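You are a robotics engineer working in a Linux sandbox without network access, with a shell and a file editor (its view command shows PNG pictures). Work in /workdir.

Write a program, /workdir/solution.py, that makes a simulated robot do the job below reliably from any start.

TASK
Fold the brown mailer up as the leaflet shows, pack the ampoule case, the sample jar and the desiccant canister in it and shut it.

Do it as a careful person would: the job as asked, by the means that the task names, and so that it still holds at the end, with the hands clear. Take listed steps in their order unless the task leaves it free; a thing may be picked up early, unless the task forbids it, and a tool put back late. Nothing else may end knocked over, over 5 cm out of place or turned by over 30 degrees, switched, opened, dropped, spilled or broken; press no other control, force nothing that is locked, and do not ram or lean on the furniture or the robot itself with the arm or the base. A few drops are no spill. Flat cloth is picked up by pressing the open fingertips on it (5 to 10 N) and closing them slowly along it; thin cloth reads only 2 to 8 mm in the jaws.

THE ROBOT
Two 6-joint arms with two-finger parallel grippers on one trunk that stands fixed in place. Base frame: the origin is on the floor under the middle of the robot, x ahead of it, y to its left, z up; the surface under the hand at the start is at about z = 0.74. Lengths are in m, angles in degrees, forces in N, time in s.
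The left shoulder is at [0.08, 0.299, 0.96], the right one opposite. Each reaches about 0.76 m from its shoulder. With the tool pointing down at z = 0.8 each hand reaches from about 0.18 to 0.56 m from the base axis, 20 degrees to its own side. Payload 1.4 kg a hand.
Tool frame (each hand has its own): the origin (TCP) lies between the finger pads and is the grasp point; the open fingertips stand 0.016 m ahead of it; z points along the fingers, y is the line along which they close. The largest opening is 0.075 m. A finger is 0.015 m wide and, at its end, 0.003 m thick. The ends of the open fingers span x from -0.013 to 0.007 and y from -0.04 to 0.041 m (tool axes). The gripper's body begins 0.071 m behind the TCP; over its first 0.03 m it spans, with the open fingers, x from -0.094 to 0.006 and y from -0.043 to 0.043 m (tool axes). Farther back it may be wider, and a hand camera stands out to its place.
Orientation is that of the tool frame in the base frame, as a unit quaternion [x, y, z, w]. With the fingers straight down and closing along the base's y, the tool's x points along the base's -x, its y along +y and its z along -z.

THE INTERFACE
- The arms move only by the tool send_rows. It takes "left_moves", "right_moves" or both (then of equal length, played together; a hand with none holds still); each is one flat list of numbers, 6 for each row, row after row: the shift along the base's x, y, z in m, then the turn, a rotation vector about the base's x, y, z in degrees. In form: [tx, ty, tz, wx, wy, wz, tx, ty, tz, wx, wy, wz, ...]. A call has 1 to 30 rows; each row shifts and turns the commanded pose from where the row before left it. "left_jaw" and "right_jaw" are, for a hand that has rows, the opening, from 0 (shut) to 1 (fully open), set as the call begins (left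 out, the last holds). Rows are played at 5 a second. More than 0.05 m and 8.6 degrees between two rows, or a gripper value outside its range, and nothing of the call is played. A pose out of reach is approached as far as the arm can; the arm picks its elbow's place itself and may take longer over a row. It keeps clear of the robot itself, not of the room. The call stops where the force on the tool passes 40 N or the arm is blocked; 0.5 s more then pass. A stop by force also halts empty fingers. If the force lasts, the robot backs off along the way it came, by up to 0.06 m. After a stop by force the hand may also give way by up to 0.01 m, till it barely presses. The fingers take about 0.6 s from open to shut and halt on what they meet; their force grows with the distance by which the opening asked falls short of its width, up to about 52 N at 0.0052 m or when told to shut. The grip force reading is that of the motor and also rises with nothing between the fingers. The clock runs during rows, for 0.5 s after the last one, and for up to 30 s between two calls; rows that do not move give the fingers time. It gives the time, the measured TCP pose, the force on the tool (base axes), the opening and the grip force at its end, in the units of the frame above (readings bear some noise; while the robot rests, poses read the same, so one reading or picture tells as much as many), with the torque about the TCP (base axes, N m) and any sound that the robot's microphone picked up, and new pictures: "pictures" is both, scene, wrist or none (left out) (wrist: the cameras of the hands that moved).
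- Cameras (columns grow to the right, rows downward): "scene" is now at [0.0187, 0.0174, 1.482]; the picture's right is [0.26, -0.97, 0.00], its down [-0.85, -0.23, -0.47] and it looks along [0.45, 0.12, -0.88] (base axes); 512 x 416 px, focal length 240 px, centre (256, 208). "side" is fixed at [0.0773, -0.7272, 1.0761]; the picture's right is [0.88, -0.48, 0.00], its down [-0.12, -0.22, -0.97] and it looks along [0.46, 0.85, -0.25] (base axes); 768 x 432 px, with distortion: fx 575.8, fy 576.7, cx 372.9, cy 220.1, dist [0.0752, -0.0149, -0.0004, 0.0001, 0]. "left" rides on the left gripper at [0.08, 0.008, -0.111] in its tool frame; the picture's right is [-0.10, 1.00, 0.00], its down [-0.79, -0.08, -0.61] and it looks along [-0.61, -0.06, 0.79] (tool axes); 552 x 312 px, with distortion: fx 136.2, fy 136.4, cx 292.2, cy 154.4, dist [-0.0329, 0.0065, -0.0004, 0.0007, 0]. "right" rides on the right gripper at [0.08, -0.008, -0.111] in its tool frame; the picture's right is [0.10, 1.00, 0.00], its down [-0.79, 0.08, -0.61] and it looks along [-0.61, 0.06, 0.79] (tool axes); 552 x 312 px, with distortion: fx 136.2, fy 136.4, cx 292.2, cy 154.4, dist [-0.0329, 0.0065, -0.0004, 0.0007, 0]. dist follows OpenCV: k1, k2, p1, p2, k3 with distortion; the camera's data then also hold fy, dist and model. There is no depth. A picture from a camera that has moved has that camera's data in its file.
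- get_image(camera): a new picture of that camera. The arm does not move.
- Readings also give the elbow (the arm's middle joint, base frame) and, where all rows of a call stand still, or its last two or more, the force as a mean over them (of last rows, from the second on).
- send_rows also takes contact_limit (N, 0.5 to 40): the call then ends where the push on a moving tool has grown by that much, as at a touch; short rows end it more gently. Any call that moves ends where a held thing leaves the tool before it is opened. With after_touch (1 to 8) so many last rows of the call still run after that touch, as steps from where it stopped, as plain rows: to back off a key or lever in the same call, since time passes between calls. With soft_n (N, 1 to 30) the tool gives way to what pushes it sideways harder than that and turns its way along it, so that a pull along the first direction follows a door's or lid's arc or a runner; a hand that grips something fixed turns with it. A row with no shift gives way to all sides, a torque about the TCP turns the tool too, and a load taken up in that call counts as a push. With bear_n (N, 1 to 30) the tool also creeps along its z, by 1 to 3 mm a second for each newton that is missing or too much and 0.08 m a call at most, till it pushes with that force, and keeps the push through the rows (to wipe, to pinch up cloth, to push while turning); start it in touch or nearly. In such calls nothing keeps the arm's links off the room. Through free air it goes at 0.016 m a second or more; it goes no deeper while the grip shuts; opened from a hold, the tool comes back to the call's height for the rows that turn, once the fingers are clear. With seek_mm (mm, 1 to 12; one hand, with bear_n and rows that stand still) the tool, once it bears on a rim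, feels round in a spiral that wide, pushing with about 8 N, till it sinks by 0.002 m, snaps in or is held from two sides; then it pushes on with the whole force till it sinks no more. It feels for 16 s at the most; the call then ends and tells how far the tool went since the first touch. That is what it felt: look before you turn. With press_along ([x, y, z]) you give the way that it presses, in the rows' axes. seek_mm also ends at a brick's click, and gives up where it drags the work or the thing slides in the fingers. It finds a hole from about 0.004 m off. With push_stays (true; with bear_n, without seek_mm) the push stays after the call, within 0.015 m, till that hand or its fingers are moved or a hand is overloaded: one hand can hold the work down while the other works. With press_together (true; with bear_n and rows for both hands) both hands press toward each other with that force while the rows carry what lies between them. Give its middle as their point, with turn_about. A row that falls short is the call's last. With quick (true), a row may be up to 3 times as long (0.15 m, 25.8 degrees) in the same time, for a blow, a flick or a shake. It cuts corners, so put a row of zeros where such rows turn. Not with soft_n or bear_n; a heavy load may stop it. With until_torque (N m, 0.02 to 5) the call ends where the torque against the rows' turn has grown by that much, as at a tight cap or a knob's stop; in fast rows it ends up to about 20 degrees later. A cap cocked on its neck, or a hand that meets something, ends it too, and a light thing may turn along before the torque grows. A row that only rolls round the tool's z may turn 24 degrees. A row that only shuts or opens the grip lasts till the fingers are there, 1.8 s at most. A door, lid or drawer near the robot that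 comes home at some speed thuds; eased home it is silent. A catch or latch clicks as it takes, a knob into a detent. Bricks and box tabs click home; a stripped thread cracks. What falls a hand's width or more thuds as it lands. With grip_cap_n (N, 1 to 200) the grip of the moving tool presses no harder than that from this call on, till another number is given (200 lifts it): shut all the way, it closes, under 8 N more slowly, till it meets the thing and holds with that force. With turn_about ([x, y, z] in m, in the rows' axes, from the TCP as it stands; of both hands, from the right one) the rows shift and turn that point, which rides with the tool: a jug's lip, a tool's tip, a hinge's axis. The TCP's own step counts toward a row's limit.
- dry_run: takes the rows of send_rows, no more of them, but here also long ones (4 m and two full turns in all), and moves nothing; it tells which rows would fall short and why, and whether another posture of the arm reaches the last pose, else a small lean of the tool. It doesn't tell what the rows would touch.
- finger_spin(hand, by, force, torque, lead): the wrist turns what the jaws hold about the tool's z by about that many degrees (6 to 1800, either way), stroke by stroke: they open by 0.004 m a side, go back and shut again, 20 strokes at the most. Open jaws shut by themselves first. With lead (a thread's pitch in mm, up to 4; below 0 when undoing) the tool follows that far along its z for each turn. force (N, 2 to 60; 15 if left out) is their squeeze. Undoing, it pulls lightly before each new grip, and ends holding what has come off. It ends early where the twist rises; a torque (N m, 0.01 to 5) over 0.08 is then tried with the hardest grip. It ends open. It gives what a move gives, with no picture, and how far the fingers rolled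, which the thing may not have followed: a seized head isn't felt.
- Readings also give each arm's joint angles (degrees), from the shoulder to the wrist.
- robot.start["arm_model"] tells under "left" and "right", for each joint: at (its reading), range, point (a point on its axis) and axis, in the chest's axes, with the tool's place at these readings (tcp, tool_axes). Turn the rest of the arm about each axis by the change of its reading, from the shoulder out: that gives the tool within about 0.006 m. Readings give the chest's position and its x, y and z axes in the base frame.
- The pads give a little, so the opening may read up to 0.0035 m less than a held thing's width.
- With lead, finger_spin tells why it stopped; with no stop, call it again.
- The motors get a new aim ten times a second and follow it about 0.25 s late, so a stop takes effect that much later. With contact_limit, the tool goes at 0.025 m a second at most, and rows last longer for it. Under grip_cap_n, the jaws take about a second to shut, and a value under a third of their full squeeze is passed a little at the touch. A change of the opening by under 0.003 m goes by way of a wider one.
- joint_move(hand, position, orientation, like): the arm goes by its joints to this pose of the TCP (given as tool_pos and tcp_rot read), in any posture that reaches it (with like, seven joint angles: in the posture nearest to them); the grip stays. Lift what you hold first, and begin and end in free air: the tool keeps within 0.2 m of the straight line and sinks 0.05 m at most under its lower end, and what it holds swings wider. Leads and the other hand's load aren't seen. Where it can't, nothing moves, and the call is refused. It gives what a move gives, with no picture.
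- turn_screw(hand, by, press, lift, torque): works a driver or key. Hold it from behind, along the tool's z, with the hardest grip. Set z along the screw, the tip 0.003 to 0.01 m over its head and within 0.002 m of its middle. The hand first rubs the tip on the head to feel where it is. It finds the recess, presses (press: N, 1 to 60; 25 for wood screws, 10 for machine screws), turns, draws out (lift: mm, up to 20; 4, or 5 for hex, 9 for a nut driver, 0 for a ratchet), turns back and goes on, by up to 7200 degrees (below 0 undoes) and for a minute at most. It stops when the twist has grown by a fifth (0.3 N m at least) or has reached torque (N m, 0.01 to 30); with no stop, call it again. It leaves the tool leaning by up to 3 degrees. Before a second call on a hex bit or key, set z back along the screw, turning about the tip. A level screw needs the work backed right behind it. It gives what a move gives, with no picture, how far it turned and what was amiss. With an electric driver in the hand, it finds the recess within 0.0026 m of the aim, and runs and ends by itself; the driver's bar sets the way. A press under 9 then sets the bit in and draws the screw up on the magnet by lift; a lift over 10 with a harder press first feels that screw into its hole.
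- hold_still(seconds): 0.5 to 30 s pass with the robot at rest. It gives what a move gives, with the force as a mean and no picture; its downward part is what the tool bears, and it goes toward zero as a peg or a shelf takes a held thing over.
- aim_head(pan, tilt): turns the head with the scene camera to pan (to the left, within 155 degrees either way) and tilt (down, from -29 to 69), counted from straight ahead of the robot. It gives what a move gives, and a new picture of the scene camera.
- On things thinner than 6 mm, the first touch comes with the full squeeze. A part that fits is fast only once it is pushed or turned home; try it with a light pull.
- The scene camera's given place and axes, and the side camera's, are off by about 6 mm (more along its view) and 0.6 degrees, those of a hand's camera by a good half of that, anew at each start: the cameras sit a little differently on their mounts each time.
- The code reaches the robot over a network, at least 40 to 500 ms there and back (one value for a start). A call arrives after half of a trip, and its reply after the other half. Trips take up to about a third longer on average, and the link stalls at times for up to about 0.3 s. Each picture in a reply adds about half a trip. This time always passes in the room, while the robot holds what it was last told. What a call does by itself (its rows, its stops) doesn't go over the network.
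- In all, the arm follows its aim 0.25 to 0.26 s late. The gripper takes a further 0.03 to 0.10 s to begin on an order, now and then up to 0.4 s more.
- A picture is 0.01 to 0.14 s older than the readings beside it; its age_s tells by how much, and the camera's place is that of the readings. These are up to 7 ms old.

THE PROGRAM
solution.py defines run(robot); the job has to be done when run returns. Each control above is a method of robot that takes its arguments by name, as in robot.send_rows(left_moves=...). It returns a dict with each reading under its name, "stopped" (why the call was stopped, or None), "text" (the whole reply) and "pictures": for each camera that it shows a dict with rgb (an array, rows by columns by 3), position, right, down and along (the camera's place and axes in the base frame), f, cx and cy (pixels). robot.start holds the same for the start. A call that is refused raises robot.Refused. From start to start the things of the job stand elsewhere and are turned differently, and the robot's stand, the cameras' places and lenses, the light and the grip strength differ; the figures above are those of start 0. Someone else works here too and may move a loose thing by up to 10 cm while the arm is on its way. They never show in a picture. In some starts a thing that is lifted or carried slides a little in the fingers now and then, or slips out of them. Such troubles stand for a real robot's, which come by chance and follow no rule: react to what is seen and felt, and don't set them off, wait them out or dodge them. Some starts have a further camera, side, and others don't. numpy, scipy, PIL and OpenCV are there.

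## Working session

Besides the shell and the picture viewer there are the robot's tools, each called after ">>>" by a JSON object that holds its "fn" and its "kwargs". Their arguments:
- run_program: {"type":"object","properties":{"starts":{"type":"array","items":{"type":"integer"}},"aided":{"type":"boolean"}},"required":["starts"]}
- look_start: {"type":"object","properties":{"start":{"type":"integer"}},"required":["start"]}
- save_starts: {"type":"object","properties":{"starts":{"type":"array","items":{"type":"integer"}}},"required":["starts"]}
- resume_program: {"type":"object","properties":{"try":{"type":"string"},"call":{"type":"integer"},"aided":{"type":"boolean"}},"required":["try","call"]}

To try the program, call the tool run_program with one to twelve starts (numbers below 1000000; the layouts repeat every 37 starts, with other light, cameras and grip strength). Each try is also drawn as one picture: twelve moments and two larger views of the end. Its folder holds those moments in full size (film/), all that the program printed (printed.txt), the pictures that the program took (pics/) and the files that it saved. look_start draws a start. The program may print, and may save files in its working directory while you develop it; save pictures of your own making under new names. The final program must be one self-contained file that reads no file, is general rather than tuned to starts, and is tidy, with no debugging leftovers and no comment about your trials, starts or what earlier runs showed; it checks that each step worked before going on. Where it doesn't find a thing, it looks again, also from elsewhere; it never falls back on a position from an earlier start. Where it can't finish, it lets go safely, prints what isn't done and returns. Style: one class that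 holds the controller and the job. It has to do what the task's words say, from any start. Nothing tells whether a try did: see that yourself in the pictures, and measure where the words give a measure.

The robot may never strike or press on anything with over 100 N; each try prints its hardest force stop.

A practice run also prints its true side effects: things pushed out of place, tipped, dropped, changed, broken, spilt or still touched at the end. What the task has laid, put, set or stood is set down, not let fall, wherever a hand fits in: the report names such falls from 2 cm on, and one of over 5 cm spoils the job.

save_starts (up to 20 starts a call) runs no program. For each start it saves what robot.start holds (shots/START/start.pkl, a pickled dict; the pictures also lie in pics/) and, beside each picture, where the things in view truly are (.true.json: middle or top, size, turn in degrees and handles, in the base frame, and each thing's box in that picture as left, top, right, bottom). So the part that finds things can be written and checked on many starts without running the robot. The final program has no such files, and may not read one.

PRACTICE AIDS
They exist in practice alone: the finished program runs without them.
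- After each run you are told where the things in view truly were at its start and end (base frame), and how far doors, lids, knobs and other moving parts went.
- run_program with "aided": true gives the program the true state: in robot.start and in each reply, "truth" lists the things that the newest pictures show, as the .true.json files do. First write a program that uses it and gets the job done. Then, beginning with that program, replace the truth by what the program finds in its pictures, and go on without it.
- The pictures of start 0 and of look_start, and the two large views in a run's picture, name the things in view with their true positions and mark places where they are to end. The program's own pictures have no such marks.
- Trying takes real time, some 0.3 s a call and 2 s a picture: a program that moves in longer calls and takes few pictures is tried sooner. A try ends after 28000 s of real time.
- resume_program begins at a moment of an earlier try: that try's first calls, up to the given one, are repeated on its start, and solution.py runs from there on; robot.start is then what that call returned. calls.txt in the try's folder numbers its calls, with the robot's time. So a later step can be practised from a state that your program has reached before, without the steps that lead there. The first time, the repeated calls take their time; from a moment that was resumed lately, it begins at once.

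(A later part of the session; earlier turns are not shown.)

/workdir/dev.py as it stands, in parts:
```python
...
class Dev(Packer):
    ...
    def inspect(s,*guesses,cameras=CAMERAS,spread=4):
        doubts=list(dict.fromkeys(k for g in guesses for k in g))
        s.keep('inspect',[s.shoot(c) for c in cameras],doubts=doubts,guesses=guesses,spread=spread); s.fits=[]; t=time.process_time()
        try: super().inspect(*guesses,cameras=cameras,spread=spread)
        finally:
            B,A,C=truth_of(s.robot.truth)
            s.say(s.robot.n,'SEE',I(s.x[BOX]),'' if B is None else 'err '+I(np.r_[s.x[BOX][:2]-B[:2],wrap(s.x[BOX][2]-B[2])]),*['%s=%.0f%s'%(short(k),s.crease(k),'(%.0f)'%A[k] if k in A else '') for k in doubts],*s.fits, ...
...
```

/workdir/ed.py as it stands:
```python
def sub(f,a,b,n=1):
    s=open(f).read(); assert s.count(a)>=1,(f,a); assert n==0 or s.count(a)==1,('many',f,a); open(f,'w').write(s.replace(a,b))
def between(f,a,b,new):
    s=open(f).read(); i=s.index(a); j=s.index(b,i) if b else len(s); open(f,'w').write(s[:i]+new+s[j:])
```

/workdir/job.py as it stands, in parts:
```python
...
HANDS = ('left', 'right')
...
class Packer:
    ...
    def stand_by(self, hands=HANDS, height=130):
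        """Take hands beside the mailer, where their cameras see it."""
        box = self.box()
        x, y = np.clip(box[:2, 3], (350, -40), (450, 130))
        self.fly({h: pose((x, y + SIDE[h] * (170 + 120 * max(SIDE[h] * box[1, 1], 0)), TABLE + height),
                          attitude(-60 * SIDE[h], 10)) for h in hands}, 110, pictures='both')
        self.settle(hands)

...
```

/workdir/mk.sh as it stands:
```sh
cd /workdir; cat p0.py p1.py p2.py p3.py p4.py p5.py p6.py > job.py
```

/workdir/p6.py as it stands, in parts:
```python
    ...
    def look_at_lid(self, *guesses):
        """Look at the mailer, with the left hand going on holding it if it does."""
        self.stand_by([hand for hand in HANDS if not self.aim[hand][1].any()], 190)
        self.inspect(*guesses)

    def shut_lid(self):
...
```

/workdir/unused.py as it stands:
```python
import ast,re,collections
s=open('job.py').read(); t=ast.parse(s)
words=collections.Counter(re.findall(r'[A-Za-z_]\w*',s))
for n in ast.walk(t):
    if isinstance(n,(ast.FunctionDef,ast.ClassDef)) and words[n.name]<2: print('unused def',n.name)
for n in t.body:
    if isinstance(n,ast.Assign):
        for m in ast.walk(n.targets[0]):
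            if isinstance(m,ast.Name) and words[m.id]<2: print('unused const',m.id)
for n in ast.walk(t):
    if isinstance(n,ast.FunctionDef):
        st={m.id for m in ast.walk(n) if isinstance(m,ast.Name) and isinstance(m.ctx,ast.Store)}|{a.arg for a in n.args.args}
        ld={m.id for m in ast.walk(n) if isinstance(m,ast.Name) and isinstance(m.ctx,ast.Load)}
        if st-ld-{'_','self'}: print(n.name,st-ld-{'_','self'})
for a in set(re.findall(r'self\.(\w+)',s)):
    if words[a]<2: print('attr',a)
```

View /workdir/v.png

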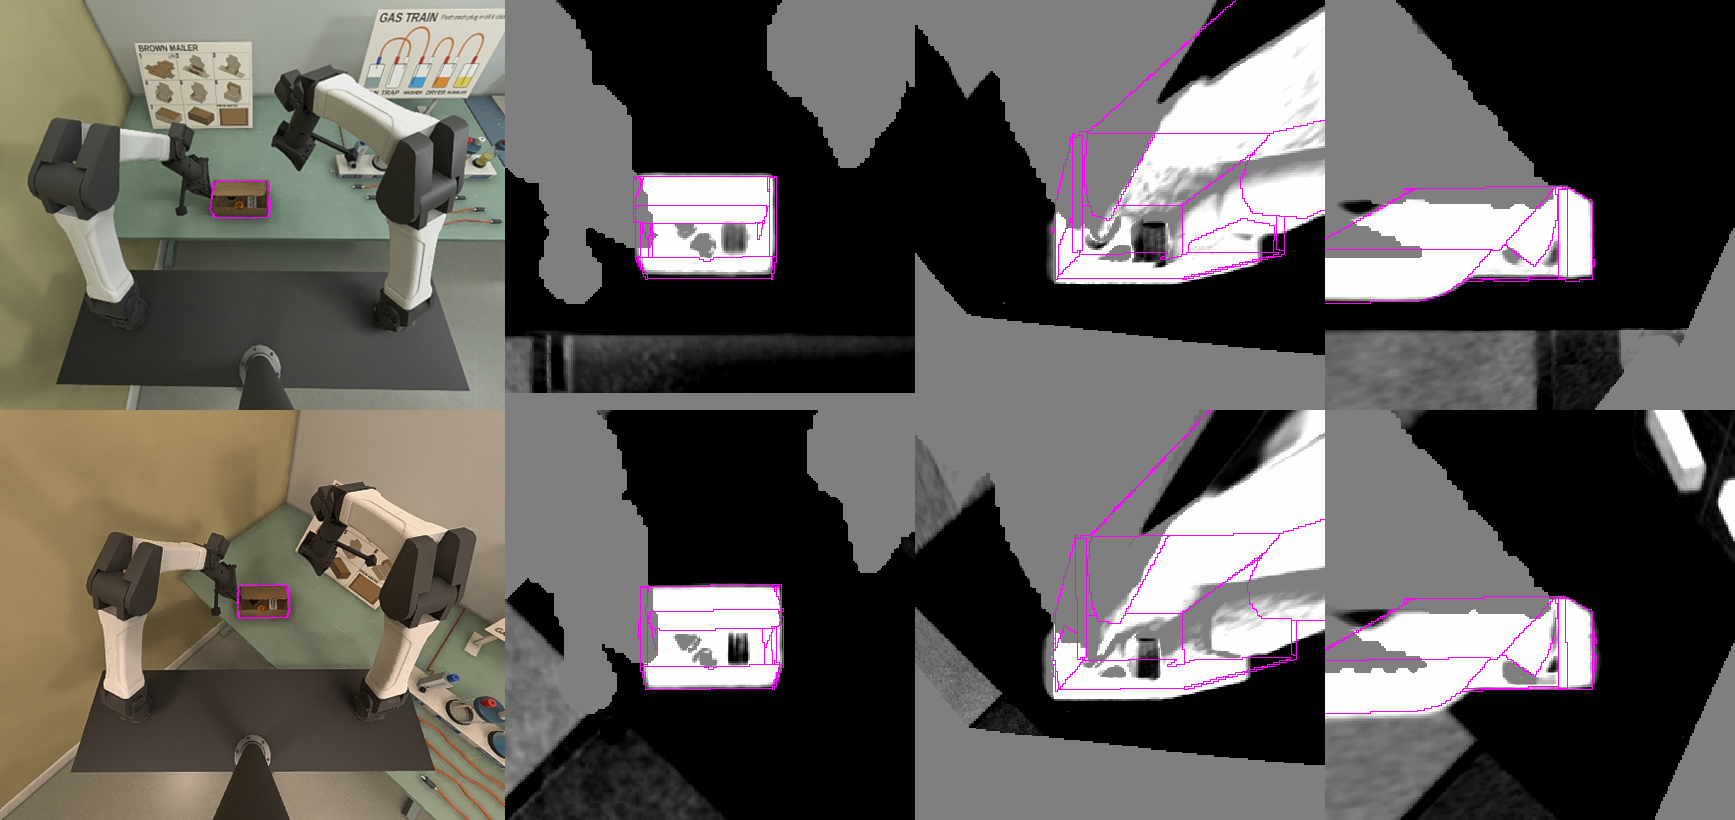

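```bash
cd /workdir; python - <<'E'
from ed import *
sub('p6.py','''        self.stand_by([hand for hand in HANDS if not self.aim[hand][1].any()], 190)
        self.inspect(*guesses)
''','''        free = [hand for hand in HANDS if not self.aim[hand][1].any()]
        self.stand_by(free, 190)
        self.inspect(*guesses, cameras=['scene'] + free)
''')
E
sh mk.sh; cat > exp.py <<'E'
from dev import *
class Exp(Dev): only=None
RESUME=[]
E
cat solution.py; awk 'length>120' p?.py; python unused.py; grep -H "!!\|STOP" runs/091_start*/out.txt | cut -c10-200
```

```text
import os,sys; os.environ['OMP_NUM_THREADS']=os.environ['OPENBLAS_NUM_THREADS']='1'; sys.path.insert(0,'/workdir')
import traceback,pickle
import dev,exp
def run(robot):
    cls,state=exp.Exp,None
    if robot.start['time']>1:
        def far(c):
            l=pickle.load(open('/workdir/'+c[0],'rb'))['last']
            return abs(l['time']-robot.start['time'])/100+sum(abs(a-b)*20 for h in dev.HANDS for a,b in zip(l[h+'_tool_pos'],robot.start[h+'_tool_pos']))
        state,cls=min(exp.RESUME,key=far); state='/workdir/'+state
    P=cls(robot,state)
    try: P.work()
    except dev.Stop: pass
    except Exception: P.say(traceback.format_exc()[-900:])
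    P.done()
unused def run
unused def __init__
start185/out.txt:!! The mailer is folded, packed and shut.
start187/out.txt:!! Setback with setting the sample jar aside: the sample jar has moved
start187/out.txt:223 STOP squeeze_side stopped in row 4 (right hand): the held thing left the tool; the commanded pose is now the measured one
start187/out.txt:388 STOP tuck_in stopped in row 2 (right hand): the held thing left the tool; the commanded pose is now the measured one
start187/out.txt:!! Setback with shutting the lid: the fingers do not hold the tuck against the wings
start187/out.txt:!! The mailer is folded, packed and shut.
start192/out.txt:!! Setback with packing the desiccant canister: the desiccant canister has moved
start192/out.txt:!! The mailer is folded, packed and shut.
start193/out.txt:!! The mailer is folded, packed and shut.
start194/out.txt:34 STOP drag stopped in row 7 (right hand): the force on the tool passed its limit at 40 N (the readings are from after the stop); the commanded pose is now the measured one
start194/out.txt:!! Setback with laying out the blank: stopped in row 7 (right hand): the force on the tool passed its limit at 40 N (the readings are from after the stop); the commanded pose
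start194/out.txt:229 STOP squeeze_side stopped in row 5 (right hand): the held thing left the tool; the commanded pose is now the measured one
start194/out.txt:!! The mailer is folded, packed and shut.
start195/out.txt:69 STOP lift_end stopped in row 5 (right hand): the force on the tool passed its limit at 40 N (the readings are from after the stop); the commanded pose is now the measured 
start195/out.txt:74 STOP under_lid stopped in row 12 (right hand): the force on the tool passed its limit at 40 N (the readings are from after the stop); the commanded pose is now the measure
start195/out.txt:!! The mailer is folded, packed and shut.
start196/out.txt:!! The mailer is folded, packed and shut.
start198/out.txt:!! Setback with the front wall: the fingers slip off the end of the lid
start198/out.txt:!! Setback with the left wing: the right hand slipped off what it should press
start198/out.txt:!! Setback with the left wing: the right hand slipped off what it should press
start198/out.txt:!! Setback with the left wing: the right hand slipped off what it should press
start198/out.txt:!! Setback with the left wing: the right hand slipped off what it should press
start198/out.txt:!! Gave up: could not manage the left wing. Not done: folding the wings, shutting the lid.
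start199/out.txt:!! The mailer is folded, packed and shut.
start200/out.txt:!! Setback with packing the sample jar: the sample jar has moved
start200/out.txt:!! The mailer is folded, packed and shut.
start201/out.txt:89 STOP overfold/bend stopped in row 3 (right hand): the arm was blocked; the commanded pose is now the measured one
start201/out.txt:!! Setback with shutting the lid: the mailer is not seen as expected
start201/out.txt:!! The mailer is folded, packed and shut.
start234/out.txt:50 STOP fold_front stopped in row 4 (left hand): the force on the tool passed its limit at 40 N (the readings are from after the stop); the commanded pose is now the measured
start234/out.txt:!! Setback with packing the sample jar: the sample jar has moved
start234/out.txt:!! Setback with shutting the lid: the mailer is not seen as expected
start234/out.txt:!! The mailer is folded, packed and shut.
```

>>> {"fn": "run_program", "kwargs": {"starts": [202,203,204,205,206,207,208,209,210,211,212,198], "aided": true}}

```text
start 202: the program ran to its end; ended at 798 s after 359 calls; force stops 0; side effects: none; picture: runs/092_start202/film.png
truly, at the start (base frame, m): brown mailer middle [0.358, 0.028, 0.741], turned -103.0 degrees; ampoule case middle [0.257, -0.258, 0.749], turned 16.0 degrees; brown mailer inside top [0.362, 0.027, 0.743], turned -103.0 degrees; sample jar middle [0.269, 0.287, 0.752], turned -170.0 degrees; desiccant canister middle [0.415, 0.32, 0.748], turned -20.0 degrees; brown mailer left front ear middle [0.304, 0.157, 0.741], turned to -0.0 degrees (shut 90.0, open 0.0); brown mailer left inner wall middle [0.399, 0.21, 0.741], turned to 0.0 degrees (shut 90.0, open 0.0); brown mailer left wall top middle [0.392, 0.179, 0.741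], turned to 0.0 degrees (shut 90.0, open 0.0); brown mailer left outer wall middle [0.385, 0.147, 0.741], turned to -0.0 degrees (shut 90.0, open 0.0); brown mailer right front ear middle [0.253, -0.065, 0.741], turned to -0.0 degrees (shut 90.0, open 0.0); brown mailer right outer wall middle [0.331, -0.092, 0.741], turned to -0.0 degrees (shut 90.0, open 0.0); brown mailer right wall top middle [0.323, -0.123, 0.741], turned to 0.0 degrees (shut 90.0, open 0.0); brown mailer right inner wall middle [0.316, -0.154, 0.741], turned to 0.0 degrees (shut 90.0, open 0.0); brown mailer front wall middle [0.277, 0.046, 0.741], turned to 0.0 degrees (shut 90.0, open 0.0); brown mailer right back ear middle [0.412, -0.101, 0.741], turned to 0.0 degrees (shut 90.0, open 0.0); brown mailer left back ear middle [0.463, 0.12, 0.741], turned to 0.0 degrees (shut 90.0, open 0.0)
truly, at the end (base frame, m): brown mailer middle [0.45, 0.057, 0.741], turned -89.0 degrees; ampoule case middle [0.456, 0.018, 0.752], turned 2.0 degrees; brown mailer inside top [0.454, 0.058, 0.743], turned -89.0 degrees; sample jar middle [0.482, 0.094, 0.755], turned -102.0 degrees; desiccant canister middle [0.433, 0.068, 0.751], turned -20.0 degrees; brown mailer left wall top middle [0.448, 0.148, 0.8], turned to 81.7 degrees (shut 90.0, open 0.0); brown mailer left front ear middle [0.417, 0.147, 0.77], turned to 89.5 degrees (shut 90.0, open 0.0); brown mailer left outer wall middle [0.448, 0.151, 0.771], turned to 89.5 degrees (shut 90.0, open 0.0); brown mailer left inner wall middle [0.448, 0.144, 0.772], turned to 97.5 degrees (shut 90.0, open 0.0); brown mailer left lid wing middle [0.456, 0.137, 0.776], turned to 96.7 degrees (shut 90.0, open 0.0); brown mailer left back ear middle [0.481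, 0.148, 0.771], turned to 89.5 degrees (shut 90.0, open 0.0); hose plug middle [0.39, -0.455, 0.747], turned -180.0 degrees; brown mailer lid middle [0.458, 0.058, 0.797], turned to 98.2 degrees (shut 90.0, open 0.0); hose plug middle [0.345, -0.495, 0.747], turned -180.0 degrees; brown mailer front wall middle [0.395, 0.056, 0.77], turned to 87.7 degrees (shut 90.0, open 0.0); brown mailer tuck flap middle [0.403, 0.056, 0.769], turned to 80.5 degrees (shut 90.0, open 0.0)
truly, parts that move: brown mailer left front ear turns from 90 (shut) to 0 (open) degrees: -0 at the start, -75.5 to 165.4 on the way, 89.5 at the end; brown mailer left inner wall turns from 90 (shut) to 0 (open) degrees: 0 at the start, -0.1 to 107.1 on the way, 97.5 at the end; brown mailer left wall top turns from 90 (shut) to 0 (open) degrees: 0 at the start, -0.1 to 99.4 on the way, 81.7 at the end; brown mailer left outer wall turns from 90 (shut) to 0 (open) degrees: -0 at the start, -0 to 90.5 on the way, 89.5 at the end; brown mailer right front ear turns from 90 (shut) to 0 (open) degrees: -0 at the start, -75.5 to 147.4 on the way, 89.4 at the end; brown mailer right outer wall turns from 90 (shut) to 0 (open) degrees: -0 at the start, -0 to 90.5 on the way, 89.5 at the end; brown mailer right wall top turns from 90 (shut) to 0 (open) degrees: 0 at the start, 0 to 99.4 on the way, 81.1 at the end; brown mailer right inner wall turns from 90 (shut) to 0 (open) degrees: 0 at the start, 0 to 111.8 on the way, 98.1 at the end
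The mailer is folded, packed and shut.

start 203: the program ran to its end; ended at 879 s after 366 calls; force stops 0; side effects: none; picture: runs/092_start203/film.png
truly, at the start (base frame, m): brown mailer middle [0.378, 0.115, 0.741], turned -114.0 degrees; ampoule case middle [0.394, -0.197, 0.749], turned -147.0 degrees; brown mailer inside top [0.382, 0.113, 0.743], turned -114.0 degrees; sample jar middle [0.322, 0.361, 0.752], turned 52.0 degrees; desiccant canister middle [0.596, 0.23, 0.748], turned 110.0 degrees; brown mailer right inner wall middle [0.302, -0.055, 0.741], turned to 0.0 degrees (shut 90.0, open 0.0); brown mailer right wall top middle [0.315, -0.026, 0.741], turned to 0.0 degrees (shut 90.0, open 0.0); brown mailer right outer wall middle [0.328, 0.003, 0.741], turned to -0.0 degrees (shut 90.0, open 0.0); brown mailer right front ear middle [0.257, 0.045, 0.741], turned to -0.0 degrees (shut 90.0, open 0.0); brown mailer left front ear middle [0.35, 0.252, 0.741], turned to -0.0 degrees (shut 90.0, open 0.0); brown mailer right back ear middle [0.406, -0.022, 0.741], turned to 0.0 degrees (shut 90.0, open 0.0); brown mailer front wall middle [0.302, 0.149, 0.741], turned to 0.0 degrees (shut 90.0, open 0.0); brown mailer left outer wall middle [0.428, 0.227, 0.741], turned to -0.0 degrees (shut 90.0, open 0.0); brown mailer left wall top middle [0.441, 0.256, 0.741], turned to 0.0 degrees (shut 90.0, open 0.0); brown mailer left inner wall middle [0.454, 0.285, 0.741], turned to 0.0 degrees (shut 90.0, open 0.0); brown mailer right lid wing middle [0.486, -0.047, 0.741], turned to 0.0 degrees (shut 90.0, open 0.0)
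truly, at the end (base frame, m): brown mailer middle [0.44, 0.051, 0.741], turned -89.0 degrees; ampoule case middle [0.439, 0.01, 0.752], turned -179.0 degrees; brown mailer inside top [0.444, 0.051, 0.743], turned -89.0 degrees; sample jar middle [0.46, 0.087, 0.755], turned 40.0 degrees; desiccant canister middle [0.419, 0.061, 0.751], turned 120.0 degrees; brown mailer left wall top middle [0.439, 0.141, 0.8], turned to 83.0 degrees (shut 90.0, open 0.0); brown mailer left front ear middle [0.408, 0.141, 0.769], turned to 89.5 degrees (shut 90.0, open 0.0); hose plug middle [0.39, -0.405, 0.747], turned -180.0 degrees; brown mailer left outer wall middle [0.439, 0.144, 0.771], turned to 89.5 degrees (shut 90.0, open 0.0); brown mailer left inner wall middle [0.439, 0.137, 0.772], turned to 96.2 degrees (shut 90.0, open 0.0); brown mailer left lid wing middle [0.445, 0.13, 0.776], turned to 98.1 degrees (shut 90.0, open 0.0); hose plug middle [0.345, -0.445, 0.747], turned -180.0 degrees; brown mailer left back ear middle [0.471, 0.141, 0.771], turned to 89.7 degrees (shut 90.0, open 0.0); hose plug middle [0.3, -0.49, 0.747], turned -180.0 degrees; brown mailer lid middle [0.445, 0.051, 0.797], turned to 96.7 degrees (shut 90.0, open 0.0); brown mailer front wall middle [0.386, 0.05, 0.77], turned to 90.0 degrees (shut 90.0, open 0.0)
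truly, parts that move: brown mailer right inner wall turns from 90 (shut) to 0 (open) degrees: 0 at the start, 0 to 110.1 on the way, 98.5 at the end; brown mailer right wall top turns from 90 (shut) to 0 (open) degrees: 0 at the start, 0 to 99.4 on the way, 80.7 at the end; brown mailer right outer wall turns from 90 (shut) to 0 (open) degrees: -0 at the start, -0 to 90.5 on the way, 89.6 at the end; brown mailer right front ear turns from 90 (shut) to 0 (open) degrees: -0 at the start, -76.6 to 154.2 on the way, 89.5 at the end; brown mailer left front ear turns from 90 (shut) to 0 (open) degrees: -0 at the start, -76.6 to 159.7 on the way, 89.5 at the end; brown mailer right back ear turns from 90 (shut) to 0 (open) degrees: 0 at the start, -75.2 to 164.7 on the way, 89.5 at the end; brown mailer front wall turns from 90 (shut) to 0 (open) degrees: 0 at the start, 0 to 160.4 on the way, 90 at the end; brown mailer left outer wall turns from 90 (shut) to 0 (open) degrees: -0 at the start, -0 to 90.5 on the way, 89.5 at the end
The mailer is folded, packed and shut.

start 204: the program ran to its end; ended at 912 s after 417 calls; force stops 0; side effects: none; picture: runs/092_start204/film.png
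truly, at the start (base frame, m): brown mailer middle [0.394, 0.014, 0.741], turned -43.0 degrees; ampoule case middle [0.412, -0.241, 0.749], turned 162.0 degrees; brown mailer inside top [0.397, 0.017, 0.743], turned -43.0 degrees; sample jar middle [0.438, 0.32, 0.752], turned 54.0 degrees; desiccant canister middle [0.374, 0.232, 0.748], turned 72.0 degrees; brown mailer front wall middle [0.338, -0.047, 0.741], turned to 0.0 degrees (shut 90.0, open 0.0); brown mailer left back ear middle [0.367, 0.151, 0.741], turned to 0.0 degrees (shut 90.0, open 0.0); brown mailer left wall top middle [0.281, 0.119, 0.741], turned to 0.0 degrees (shut 90.0, open 0.0); brown mailer left lid wing middle [0.432, 0.205, 0.741], turned to 0.0 degrees (shut 90.0, open 0.0); brown mailer left inner wall middle [0.258, 0.141, 0.741], turned to 0.0 degrees (shut 90.0, open 0.0); brown mailer left outer wall middle [0.305, 0.097, 0.741], turned to -0.0 degrees (shut 90.0, open 0.0); brown mailer right front ear middle [0.422, -0.123, 0.741], turned to -0.0 degrees (shut 90.0, open 0.0); brown mailer left front ear middle [0.256, 0.032, 0.741], turned to -0.0 degrees (shut 90.0, open 0.0); brown mailer back wall middle [0.451, 0.075, 0.741], turned to -0.0 degrees (shut 90.0, open 0.0); brown mailer right outer wall middle [0.484, -0.07, 0.741], turned to -0.0 degrees (shut 90.0, open 0.0); brown mailer lid middle [0.507, 0.134, 0.741], turned to -0.0 degrees (shut 90.0, open 0.0)
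truly, at the end (base frame, m): brown mailer middle [0.448, 0.053, 0.741], turned -87.0 degrees; ampoule case middle [0.451, 0.011, 0.752], turned -177.0 degrees; brown mailer inside top [0.452, 0.054, 0.743], turned -87.0 degrees; sample jar middle [0.463, 0.089, 0.755], turned 58.0 degrees; desiccant canister middle [0.428, 0.059, 0.751], turned 37.0 degrees; brown mailer left wall top middle [0.443, 0.144, 0.799], turned to 93.0 degrees (shut 90.0, open 0.0); brown mailer left front ear middle [0.413, 0.142, 0.769], turned to 89.9 degrees (shut 90.0, open 0.0); hose plug middle [0.39, -0.405, 0.747], turned -180.0 degrees; brown mailer left outer wall middle [0.443, 0.147, 0.771], turned to 89.6 degrees (shut 90.0, open 0.0); brown mailer left inner wall middle [0.444, 0.14, 0.771], turned to 86.2 degrees (shut 90.0, open 0.0); hose plug middle [0.345, -0.445, 0.747], turned -180.0 degrees; brown mailer left lid wing middle [0.451, 0.133, 0.776], turned to 98.2 degrees (shut 90.0, open 0.0); brown mailer left back ear middle [0.476, 0.145, 0.771], turned to 89.8 degrees (shut 90.0, open 0.0); hose plug middle [0.3, -0.49, 0.747], turned -180.0 degrees; brown mailer lid middle [0.454, 0.054, 0.797], turned to 97.3 degrees (shut 90.0, open 0.0); brown mailer front wall middle [0.394, 0.051, 0.77], turned to 90.0 degrees (shut 90.0, open 0.0)
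truly, parts that move: brown mailer front wall turns from 90 (shut) to 0 (open) degrees: 0 at the start, 0 to 160.3 on the way, 90 at the end; brown mailer left back ear turns from 90 (shut) to 0 (open) degrees: 0 at the start, -76.9 to 160.9 on the way, 89.8 at the end; brown mailer left wall top turns from 90 (shut) to 0 (open) degrees: 0 at the start, -0.1 to 99.4 on the way, 93 at the end; brown mailer left lid wing turns from 90 (shut) to 0 (open) degrees: 0 at the start, 0 to 172 on the way, 98.2 at the end; brown mailer left inner wall turns from 90 (shut) to 0 (open) degrees: 0 at the start, -0.2 to 108 on the way, 86.2 at the end; brown mailer left outer wall turns from 90 (shut) to 0 (open) degrees: -0 at the start, -0 to 90.5 on the way, 89.6 at the end; brown mailer right front ear turns from 90 (shut) to 0 (open) degrees: -0 at the start, -76.1 to 151.6 on the way, 89.5 at the end; brown mailer left front ear turns from 90 (shut) to 0 (open) degrees: -0 at the start, -76.1 to 164.4 on the way, 89.9 at the end
Setback with the front wall: stopped in row 5 (right hand): the arm was blocked; the commanded pose is now the measured one
Setback with packing the desiccant canister: the desiccant canister has moved
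The mailer is folded, packed and shut.

start 205: the program ran to its end; ended at 889 s after 371 calls; force stops 0; side effects: none; picture: runs/092_start205/film.png
truly, at the start (base frame, m): brown mailer middle [0.408, 0.095, 0.741], turned -66.0 degrees; ampoule case middle [0.518, -0.223, 0.749], turned -59.0 degrees; brown mailer inside top [0.412, 0.096, 0.743], turned -66.0 degrees; sample jar middle [0.489, 0.397, 0.752], turned 55.0 degrees; desiccant canister middle [0.419, 0.429, 0.748], turned -14.0 degrees; brown mailer front wall middle [0.332, 0.061, 0.741], turned to 0.0 degrees (shut 90.0, open 0.0); brown mailer left inner wall middle [0.333, 0.266, 0.741], turned to 0.0 degrees (shut 90.0, open 0.0); brown mailer left wall top middle [0.345, 0.236, 0.741], turned to 0.0 degrees (shut 90.0, open 0.0); brown mailer left outer wall middle [0.359, 0.207, 0.741], turned to -0.0 degrees (shut 90.0, open 0.0); brown mailer right front ear middle [0.379, -0.042, 0.741], turned to -0.0 degrees (shut 90.0, open 0.0); brown mailer left front ear middle [0.287, 0.166, 0.741], turned to -0.0 degrees (shut 90.0, open 0.0); brown mailer left back ear middle [0.437, 0.232, 0.741], turned to 0.0 degrees (shut 90.0, open 0.0); brown mailer right outer wall middle [0.457, -0.017, 0.741], turned to -0.0 degrees (shut 90.0, open 0.0); brown mailer right wall top middle [0.47, -0.047, 0.741], turned to 0.0 degrees (shut 90.0, open 0.0); brown mailer right inner wall middle [0.483, -0.076, 0.741], turned to 0.0 degrees (shut 90.0, open 0.0); brown mailer left lid wing middle [0.517, 0.256, 0.741], turned to 0.0 degrees (shut 90.0, open 0.0)
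truly, at the end (base frame, m): brown mailer middle [0.445, 0.05, 0.741], turned -89.0 degrees; ampoule case middle [0.448, 0.007, 0.752], turned 1.0 degrees; brown mailer inside top [0.449, 0.05, 0.743], turned -89.0 degrees; sample jar middle [0.464, 0.089, 0.755], turned 77.0 degrees; desiccant canister middle [0.425, 0.062, 0.751], turned -94.0 degrees; brown mailer left wall top middle [0.444, 0.14, 0.8], turned to 81.2 degrees (shut 90.0, open 0.0); brown mailer left front ear middle [0.414, 0.14, 0.769], turned to 89.9 degrees (shut 90.0, open 0.0); brown mailer left outer wall middle [0.444, 0.144, 0.771], turned to 89.6 degrees (shut 90.0, open 0.0); brown mailer left inner wall middle [0.444, 0.137, 0.772], turned to 98.0 degrees (shut 90.0, open 0.0); brown mailer left lid wing middle [0.453, 0.129, 0.776], turned to 98.4 degrees (shut 90.0, open 0.0); brown mailer left back ear middle [0.478, 0.14, 0.772], turned to 89.8 degrees (shut 90.0, open 0.0); hose plug middle [0.44, -0.455, 0.747], turned -180.0 degrees; brown mailer lid middle [0.454, 0.05, 0.797], turned to 99.0 degrees (shut 90.0, open 0.0); hose plug middle [0.395, -0.495, 0.747], turned -180.0 degrees; brown mailer front wall middle [0.391, 0.05, 0.77], turned to 90.0 degrees (shut 90.0, open 0.0); brown mailer tuck flap middle [0.398, 0.05, 0.769], turned to 79.6 degrees (shut 90.0, open 0.0)
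truly, parts that move: brown mailer front wall turns from 90 (shut) to 0 (open) degrees: 0 at the start, 0 to 160.2 on the way, 90 at the end; brown mailer left inner wall turns from 90 (shut) to 0 (open) degrees: 0 at the start, 0 to 111 on the way, 98 at the end; brown mailer left wall top turns from 90 (shut) to 0 (open) degrees: 0 at the start, -0.1 to 99.4 on the way, 81.2 at the end; brown mailer left outer wall turns from 90 (shut) to 0 (open) degrees: -0 at the start, -0 to 90.5 on the way, 89.6 at the end; brown mailer right front ear turns from 90 (shut) to 0 (open) degrees: -0 at the start, -76 to 149.2 on the way, 89.5 at the end; brown mailer left front ear turns from 90 (shut) to 0 (open) degrees: -0 at the start, -76 to 165.6 on the way, 89.9 at the end; brown mailer left back ear turns from 90 (shut) to 0 (open) degrees: 0 at the start, -76.8 to 159.9 on the way, 89.8 at the end; brown mailer right outer wall turns from 90 (shut) to 0 (open) degrees: -0 at the start, -0 to 90.5 on the way, 89.6 at the end
The mailer is folded, packed and shut.

start 206: the program ran to its end; ended at 909 s after 401 calls; force stops 1, the hardest at 40 N; side effects: none; picture: runs/092_start206/film.png
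truly, at the start (base frame, m): brown mailer middle [0.446, -0.065, 0.741], turned -1.0 degrees; ampoule case middle [0.42, -0.268, 0.749], turned 160.0 degrees; brown mailer inside top [0.446, -0.061, 0.743], turned -1.0 degrees; sample jar middle [0.44, 0.257, 0.752], turned 96.0 degrees; desiccant canister middle [0.299, 0.229, 0.748], turned 94.0 degrees; brown mailer left front ear middle [0.332, -0.146, 0.741], turned to -0.0 degrees (shut 90.0, open 0.0); brown mailer left outer wall middle [0.324, -0.064, 0.741], turned to -0.0 degrees (shut 90.0, open 0.0); brown mailer left wall top middle [0.291, -0.064, 0.741], turned to -0.0 degrees (shut 90.0, open 0.0); brown mailer left inner wall middle [0.26, -0.063, 0.741], turned to -0.0 degrees (shut 90.0, open 0.0); brown mailer left back ear middle [0.334, 0.017, 0.741], turned to 0.0 degrees (shut 90.0, open 0.0); brown mailer front wall middle [0.445, -0.148, 0.741], turned to 0.0 degrees (shut 90.0, open 0.0); brown mailer left lid wing middle [0.345, 0.101, 0.741], turned to 0.0 degrees (shut 90.0, open 0.0); brown mailer back wall middle [0.447, 0.018, 0.741], turned to -0.0 degrees (shut 90.0, open 0.0); brown mailer lid middle [0.448, 0.099, 0.741], turned to -0.0 degrees (shut 90.0, open 0.0); brown mailer tuck flap middle [0.449, 0.177, 0.741], turned to -0.0 degrees (shut 90.0, open 0.0); brown mailer right front ear middle [0.559, -0.148, 0.741], turned to -0.0 degrees (shut 90.0, open 0.0)
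truly, at the end (base frame, m): brown mailer middle [0.448, 0.052, 0.741], turned -88.0 degrees; ampoule case middle [0.45, 0.009, 0.752], turned -178.0 degrees; brown mailer inside top [0.452, 0.053, 0.743], turned -88.0 degrees; sample jar middle [0.462, 0.09, 0.755], turned 105.0 degrees; desiccant canister middle [0.425, 0.06, 0.751], turned 144.0 degrees; brown mailer left wall top middle [0.444, 0.143, 0.799], turned to 93.0 degrees (shut 90.0, open 0.0); brown mailer left front ear middle [0.412, 0.141, 0.771], turned to 89.5 degrees (shut 90.0, open 0.0); brown mailer left outer wall middle [0.444, 0.146, 0.771], turned to 89.5 degrees (shut 90.0, open 0.0); brown mailer left inner wall middle [0.444, 0.139, 0.771], turned to 86.3 degrees (shut 90.0, open 0.0); brown mailer left lid wing middle [0.449, 0.131, 0.776], turned to 98.3 degrees (shut 90.0, open 0.0); brown mailer left back ear middle [0.476, 0.144, 0.77], turned to 89.4 degrees (shut 90.0, open 0.0); hose plug middle [0.44, -0.455, 0.747], turned -180.0 degrees; brown mailer lid middle [0.452, 0.053, 0.797], turned to 95.3 degrees (shut 90.0, open 0.0); hose plug middle [0.395, -0.495, 0.747], turned -180.0 degrees; brown mailer front wall middle [0.392, 0.05, 0.77], turned to 86.6 degrees (shut 90.0, open 0.0); brown mailer tuck flap middle [0.398, 0.05, 0.769], turned to 83.6 degrees (shut 90.0, open 0.0)
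truly, parts that move: brown mailer left front ear turns from 90 (shut) to 0 (open) degrees: -0 at the start, -77.8 to 169.6 on the way, 89.5 at the end; brown mailer left outer wall turns from 90 (shut) to 0 (open) degrees: -0 at the start, -0 to 90.5 on the way, 89.5 at the end; brown mailer left wall top turns from 90 (shut) to 0 (open) degrees: -0 at the start, -0.1 to 99.1 on the way, 93 at the end; brown mailer left inner wall turns from 90 (shut) to 0 (open) degrees: -0 at the start, -0.1 to 111.1 on the way, 86.3 at the end; brown mailer left back ear turns from 90 (shut) to 0 (open) degrees: 0 at the start, -76.3 to 157.6 on the way, 89.4 at the end; brown mailer front wall turns from 90 (shut) to 0 (open) degrees: 0 at the start, 0 to 160.8 on the way, 86.6 at the end; brown mailer left lid wing turns from 90 (shut) to 0 (open) degrees: 0 at the start, 0 to 172 on the way, 98.3 at the end; brown mailer back wall turns from 90 (shut) to 0 (open) degrees: -0 at the start, -1.4 to 160.4 on the way, 87.1 at the end
Setback with laying out the blank: stopped in row 13 (left hand): the force on the tool passed its limit at 40 N (the readings are from after the stop); the commanded pose is now the measured one
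The mailer is folded, packed and shut.

start 207: the program ran to its end; ended at 998 s after 402 calls; force stops 1, the hardest at 40 N; side effects: none; picture: runs/092_start207/film.png
truly, at the start (base frame, m): brown mailer middle [0.542, 0.031, 0.741], turned 22.0 degrees; ampoule case middle [0.551, -0.174, 0.749], turned 56.0 degrees; brown mailer inside top [0.54, 0.035, 0.743], turned 22.0 degrees; sample jar middle [0.438, 0.324, 0.752], turned -83.0 degrees; desiccant canister middle [0.519, 0.35, 0.748], turned 58.0 degrees; brown mailer left inner wall middle [0.369, -0.04, 0.741], turned to 0.0 degrees (shut 90.0, open 0.0); brown mailer left wall top middle [0.398, -0.028, 0.741], turned to -0.0 degrees (shut 90.0, open 0.0); brown mailer left outer wall middle [0.428, -0.015, 0.741], turned to -0.0 degrees (shut 90.0, open 0.0); brown mailer left back ear middle [0.406, 0.064, 0.741], turned to 0.0 degrees (shut 90.0, open 0.0); brown mailer left front ear middle [0.467, -0.088, 0.741], turned to -0.0 degrees (shut 90.0, open 0.0); brown mailer left lid wing middle [0.384, 0.145, 0.741], turned to 0.0 degrees (shut 90.0, open 0.0); brown mailer tuck flap middle [0.45, 0.255, 0.741], turned to -0.0 degrees (shut 90.0, open 0.0); brown mailer lid middle [0.48, 0.183, 0.741], turned to -0.0 degrees (shut 90.0, open 0.0); brown mailer back wall middle [0.51, 0.108, 0.741], turned to -0.0 degrees (shut 90.0, open 0.0); brown mailer front wall middle [0.573, -0.046, 0.741], turned to 0.0 degrees (shut 90.0, open 0.0); brown mailer right lid wing middle [0.575, 0.223, 0.741], turned to 0.0 degrees (shut 90.0, open 0.0)
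truly, at the end (base frame, m): brown mailer middle [0.443, 0.05, 0.741], turned -87.0 degrees; ampoule case middle [0.442, 0.008, 0.752], turned 2.0 degrees; brown mailer inside top [0.447, 0.05, 0.743], turned -87.0 degrees; sample jar middle [0.462, 0.088, 0.755], turned -82.0 degrees; desiccant canister middle [0.42, 0.063, 0.751], turned 55.0 degrees; brown mailer left wall top middle [0.439, 0.14, 0.8], turned to 81.7 degrees (shut 90.0, open 0.0); brown mailer left front ear middle [0.409, 0.139, 0.769], turned to 89.5 degrees (shut 90.0, open 0.0); brown mailer left outer wall middle [0.439, 0.144, 0.771], turned to 89.6 degrees (shut 90.0, open 0.0); brown mailer left inner wall middle [0.439, 0.137, 0.772], turned to 97.6 degrees (shut 90.0, open 0.0); brown mailer left lid wing middle [0.448, 0.128, 0.776], turned to 102.2 degrees (shut 90.0, open 0.0); brown mailer left back ear middle [0.473, 0.142, 0.772], turned to 89.6 degrees (shut 90.0, open 0.0); brown mailer lid middle [0.452, 0.051, 0.797], turned to 99.1 degrees (shut 90.0, open 0.0); brown mailer front wall middle [0.389, 0.048, 0.77], turned to 89.9 degrees (shut 90.0, open 0.0); brown mailer tuck flap middle [0.396, 0.048, 0.769], turned to 79.5 degrees (shut 90.0, open 0.0); brown mailer right wall top middle [0.448, -0.04, 0.8], turned to 82.2 degrees (shut 90.0, open 0.0); brown mailer right front ear middle [0.418, -0.041, 0.769], turned to 89.5 degrees (shut 90.0, open 0.0)
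truly, parts that move: brown mailer left inner wall turns from 90 (shut) to 0 (open) degrees: 0 at the start, -0.1 to 109.8 on the way, 97.6 at the end; brown mailer left wall top turns from 90 (shut) to 0 (open) degrees: -0 at the start, -0 to 99.3 on the way, 81.7 at the end; brown mailer left outer wall turns from 90 (shut) to 0 (open) degrees: -0 at the start, -0 to 90.5 on the way, 89.6 at the end; brown mailer left back ear turns from 90 (shut) to 0 (open) degrees: 0 at the start, -76.2 to 156.8 on the way, 89.6 at the end; brown mailer left front ear turns from 90 (shut) to 0 (open) degrees: -0 at the start, -75.9 to 160.8 on the way, 89.5 at the end; brown mailer left lid wing turns from 90 (shut) to 0 (open) degrees: 0 at the start, 0 to 172 on the way, 102.2 at the end; brown mailer tuck flap turns from 90 (shut) to 0 (open) degrees: -0 at the start, -1.5 to 116 on the way, 79.5 at the end; brown mailer lid turns from 90 (shut) to 0 (open) degrees: -0 at the start, -84.1 to 99.2 on the way, 99.1 at the end
The mailer is folded, packed and shut.

start 208: the program ran to its end; ended at 979 s after 430 calls; force stops 0; side effects: none; picture: runs/092_start208/film.png
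truly, at the start (base frame, m): brown mailer middle [0.423, 0.011, 0.741], turned -143.0 degrees; ampoule case middle [0.402, -0.285, 0.749], turned 38.0 degrees; brown mailer inside top [0.425, 0.008, 0.743], turned -143.0 degrees; sample jar middle [0.676, 0.238, 0.752], turned 163.0 degrees; desiccant canister middle [0.708, 0.101, 0.748], turned -58.0 degrees; brown mailer right wall top middle [0.298, -0.081, 0.741], turned to 0.0 degrees (shut 90.0, open 0.0); brown mailer right outer wall middle [0.324, -0.062, 0.741], turned to -0.0 degrees (shut 90.0, open 0.0); brown mailer right inner wall middle [0.273, -0.1, 0.741], turned to 0.0 degrees (shut 90.0, open 0.0); brown mailer right back ear middle [0.38, -0.122, 0.741], turned to 0.0 degrees (shut 90.0, open 0.0); brown mailer right front ear middle [0.283, 0.009, 0.741], turned to -0.0 degrees (shut 90.0, open 0.0); brown mailer right lid wing middle [0.438, -0.183, 0.741], turned to 0.0 degrees (shut 90.0, open 0.0); brown mailer back wall middle [0.472, -0.056, 0.741], turned to -0.0 degrees (shut 90.0, open 0.0); brown mailer front wall middle [0.373, 0.078, 0.741], turned to -0.0 degrees (shut 90.0, open 0.0); brown mailer lid middle [0.521, -0.121, 0.741], turned to -0.0 degrees (shut 90.0, open 0.0); brown mailer left front ear middle [0.465, 0.144, 0.741], turned to -0.0 degrees (shut 90.0, open 0.0); brown mailer tuck flap middle [0.567, -0.183, 0.741], turned to -0.0 degrees (shut 90.0, open 0.0)
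truly, at the end (base frame, m): brown mailer middle [0.453, -0.023, 0.741], turned -89.0 degrees; ampoule case middle [0.455, -0.062, 0.752], turned 1.0 degrees; sample jar middle [0.475, 0.012, 0.755], turned 130.0 degrees; desiccant canister middle [0.436, -0.015, 0.751], turned -40.0 degrees; brown mailer right wall top middle [0.455, -0.113, 0.8], turned to 80.4 degrees (shut 90.0, open 0.0); brown mailer left wall top middle [0.452, 0.067, 0.8], turned to 80.9 degrees (shut 90.0, open 0.0); brown mailer right outer wall middle [0.455, -0.116, 0.771], turned to 89.6 degrees (shut 90.0, open 0.0); brown mailer right inner wall middle [0.455, -0.109, 0.772], turned to 98.8 degrees (shut 90.0, open 0.0); brown mailer right lid wing middle [0.462, -0.102, 0.776], turned to 98.5 degrees (shut 90.0, open 0.0); brown mailer left front ear middle [0.422, 0.067, 0.769], turned to 89.5 degrees (shut 90.0, open 0.0); brown mailer right back ear middle [0.488, -0.112, 0.771], turned to 89.4 degrees (shut 90.0, open 0.0); brown mailer left outer wall middle [0.452, 0.071, 0.771], turned to 89.6 degrees (shut 90.0, open 0.0); brown mailer left inner wall middle [0.452, 0.063, 0.772], turned to 98.3 degrees (shut 90.0, open 0.0); brown mailer left lid wing middle [0.459, 0.056, 0.776], turned to 98.4 degrees (shut 90.0, open 0.0); hose plug middle [0.131, -0.421, 0.747], turned 135.0 degrees; brown mailer left back ear middle [0.485, 0.068, 0.771], turned to 89.7 degrees (shut 90.0, open 0.0)
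truly, parts that move: brown mailer right wall top turns from 90 (shut) to 0 (open) degrees: 0 at the start, 0 to 99.1 on the way, 80.4 at the end; brown mailer right outer wall turns from 90 (shut) to 0 (open) degrees: -0 at the start, -2.7 to 90.5 on the way, 89.6 at the end; brown mailer right inner wall turns from 90 (shut) to 0 (open) degrees: 0 at the start, 0 to 111 on the way, 98.8 at the end; brown mailer right back ear turns from 90 (shut) to 0 (open) degrees: 0 at the start, -76.2 to 158.9 on the way, 89.4 at the end; brown mailer right front ear turns from 90 (shut) to 0 (open) degrees: -0 at the start, -77.2 to 150.1 on the way, 89.5 at the end; brown mailer right lid wing turns from 90 (shut) to 0 (open) degrees: 0 at the start, -7.4 to 172 on the way, 98.5 at the end; brown mailer back wall turns from 90 (shut) to 0 (open) degrees: -0 at the start, -1.8 to 160.3 on the way, 84.7 at the end; brown mailer front wall turns from 90 (shut) to 0 (open) degrees: -0 at the start, -0 to 160.6 on the way, 90 at the end
Setback with packing the sample jar: the sample jar has moved
The mailer is folded, packed and shut.

start 209: the program ran to its end; ended at 873 s after 399 calls; force stops 2, the hardest at 40 N; side effects: none; picture: runs/092_start209/film.png
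truly, at the start (base frame, m): brown mailer middle [0.443, 0.049, 0.741], turned -93.0 degrees; ampoule case middle [0.384, -0.234, 0.749], turned 46.0 degrees; brown mailer inside top [0.447, 0.049, 0.743], turned -93.0 degrees; sample jar middle [0.546, 0.314, 0.752], turned -2.0 degrees; desiccant canister middle [0.49, 0.356, 0.748], turned 176.0 degrees; brown mailer left front ear middle [0.368, 0.167, 0.741], turned to -0.0 degrees (shut 90.0, open 0.0); brown mailer right front ear middle [0.355, -0.06, 0.741], turned to -0.0 degrees (shut 90.0, open 0.0); brown mailer left wall top middle [0.452, 0.204, 0.741], turned to 0.0 degrees (shut 90.0, open 0.0); brown mailer left inner wall middle [0.453, 0.236, 0.741], turned to 0.0 degrees (shut 90.0, open 0.0); brown mailer left outer wall middle [0.45, 0.171, 0.741], turned to -0.0 degrees (shut 90.0, open 0.0); brown mailer front wall middle [0.36, 0.054, 0.741], turned to 0.0 degrees (shut 90.0, open 0.0); brown mailer right outer wall middle [0.436, -0.073, 0.741], turned to -0.0 degrees (shut 90.0, open 0.0); brown mailer left back ear middle [0.531, 0.158, 0.741], turned to 0.0 degrees (shut 90.0, open 0.0); brown mailer right wall top middle [0.434, -0.105, 0.741], turned to 0.0 degrees (shut 90.0, open 0.0); brown mailer right inner wall middle [0.432, -0.137, 0.741], turned to 0.0 degrees (shut 90.0, open 0.0); brown mailer back wall middle [0.526, 0.044, 0.741], turned to -0.0 degrees (shut 90.0, open 0.0)
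truly, at the end (base frame, m): brown mailer middle [0.438, 0.057, 0.741], turned -94.0 degrees; ampoule case middle [0.436, 0.016, 0.752], turned -4.0 degrees; brown mailer inside top [0.442, 0.057, 0.743], turned -94.0 degrees; sample jar middle [0.464, 0.089, 0.755], turned -7.0 degrees; desiccant canister middle [0.423, 0.065, 0.751], turned 165.0 degrees; brown mailer left wall top middle [0.444, 0.147, 0.8], turned to 85.4 degrees (shut 90.0, open 0.0); brown mailer left front ear middle [0.414, 0.149, 0.77], turned to 89.5 degrees (shut 90.0, open 0.0); brown mailer left outer wall middle [0.445, 0.15, 0.771], turned to 89.5 degrees (shut 90.0, open 0.0); brown mailer left inner wall middle [0.444, 0.143, 0.772], turned to 93.9 degrees (shut 90.0, open 0.0); brown mailer left lid wing middle [0.452, 0.135, 0.776], turned to 98.1 degrees (shut 90.0, open 0.0); brown mailer left back ear middle [0.478, 0.145, 0.772], turned to 89.4 degrees (shut 90.0, open 0.0); hose plug middle [0.44, -0.455, 0.747], turned -180.0 degrees; brown mailer lid middle [0.446, 0.056, 0.797], turned to 98.7 degrees (shut 90.0, open 0.0); brown mailer front wall middle [0.384, 0.06, 0.77], turned to 88.9 degrees (shut 90.0, open 0.0); brown mailer tuck flap middle [0.391, 0.06, 0.769], turned to 79.9 degrees (shut 90.0, open 0.0); hose plug middle [0.395, -0.495, 0.747], turned -180.0 degrees
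truly, parts that move: brown mailer left front ear turns from 90 (shut) to 0 (open) degrees: -0 at the start, -72.7 to 165.4 on the way, 89.5 at the end; brown mailer right front ear turns from 90 (shut) to 0 (open) degrees: -0 at the start, -72.7 to 158.1 on the way, 89.5 at the end; brown mailer left wall top turns from 90 (shut) to 0 (open) degrees: 0 at the start, -0.1 to 99.4 on the way, 85.4 at the end; brown mailer left inner wall turns from 90 (shut) to 0 (open) degrees: 0 at the start, -0.1 to 110.3 on the way, 93.9 at the end; brown mailer left outer wall turns from 90 (shut) to 0 (open) degrees: -0 at the start, -0 to 90.6 on the way, 89.5 at the end; brown mailer front wall turns from 90 (shut) to 0 (open) degrees: 0 at the start, 0 to 159.2 on the way, 88.9 at the end; brown mailer right outer wall turns from 90 (shut) to 0 (open) degrees: -0 at the start, -5.8 to 90.5 on the way, 89.5 at the end; brown mailer left back ear turns from 90 (shut) to 0 (open) degrees: 0 at the start, -77.5 to 164 on the way, 89.4 at the end
The mailer is folded, packed and shut.

start 210: the program ran to its end; ended at 864 s after 395 calls; force stops 0; side effects: none; picture: runs/092_start210/film.png
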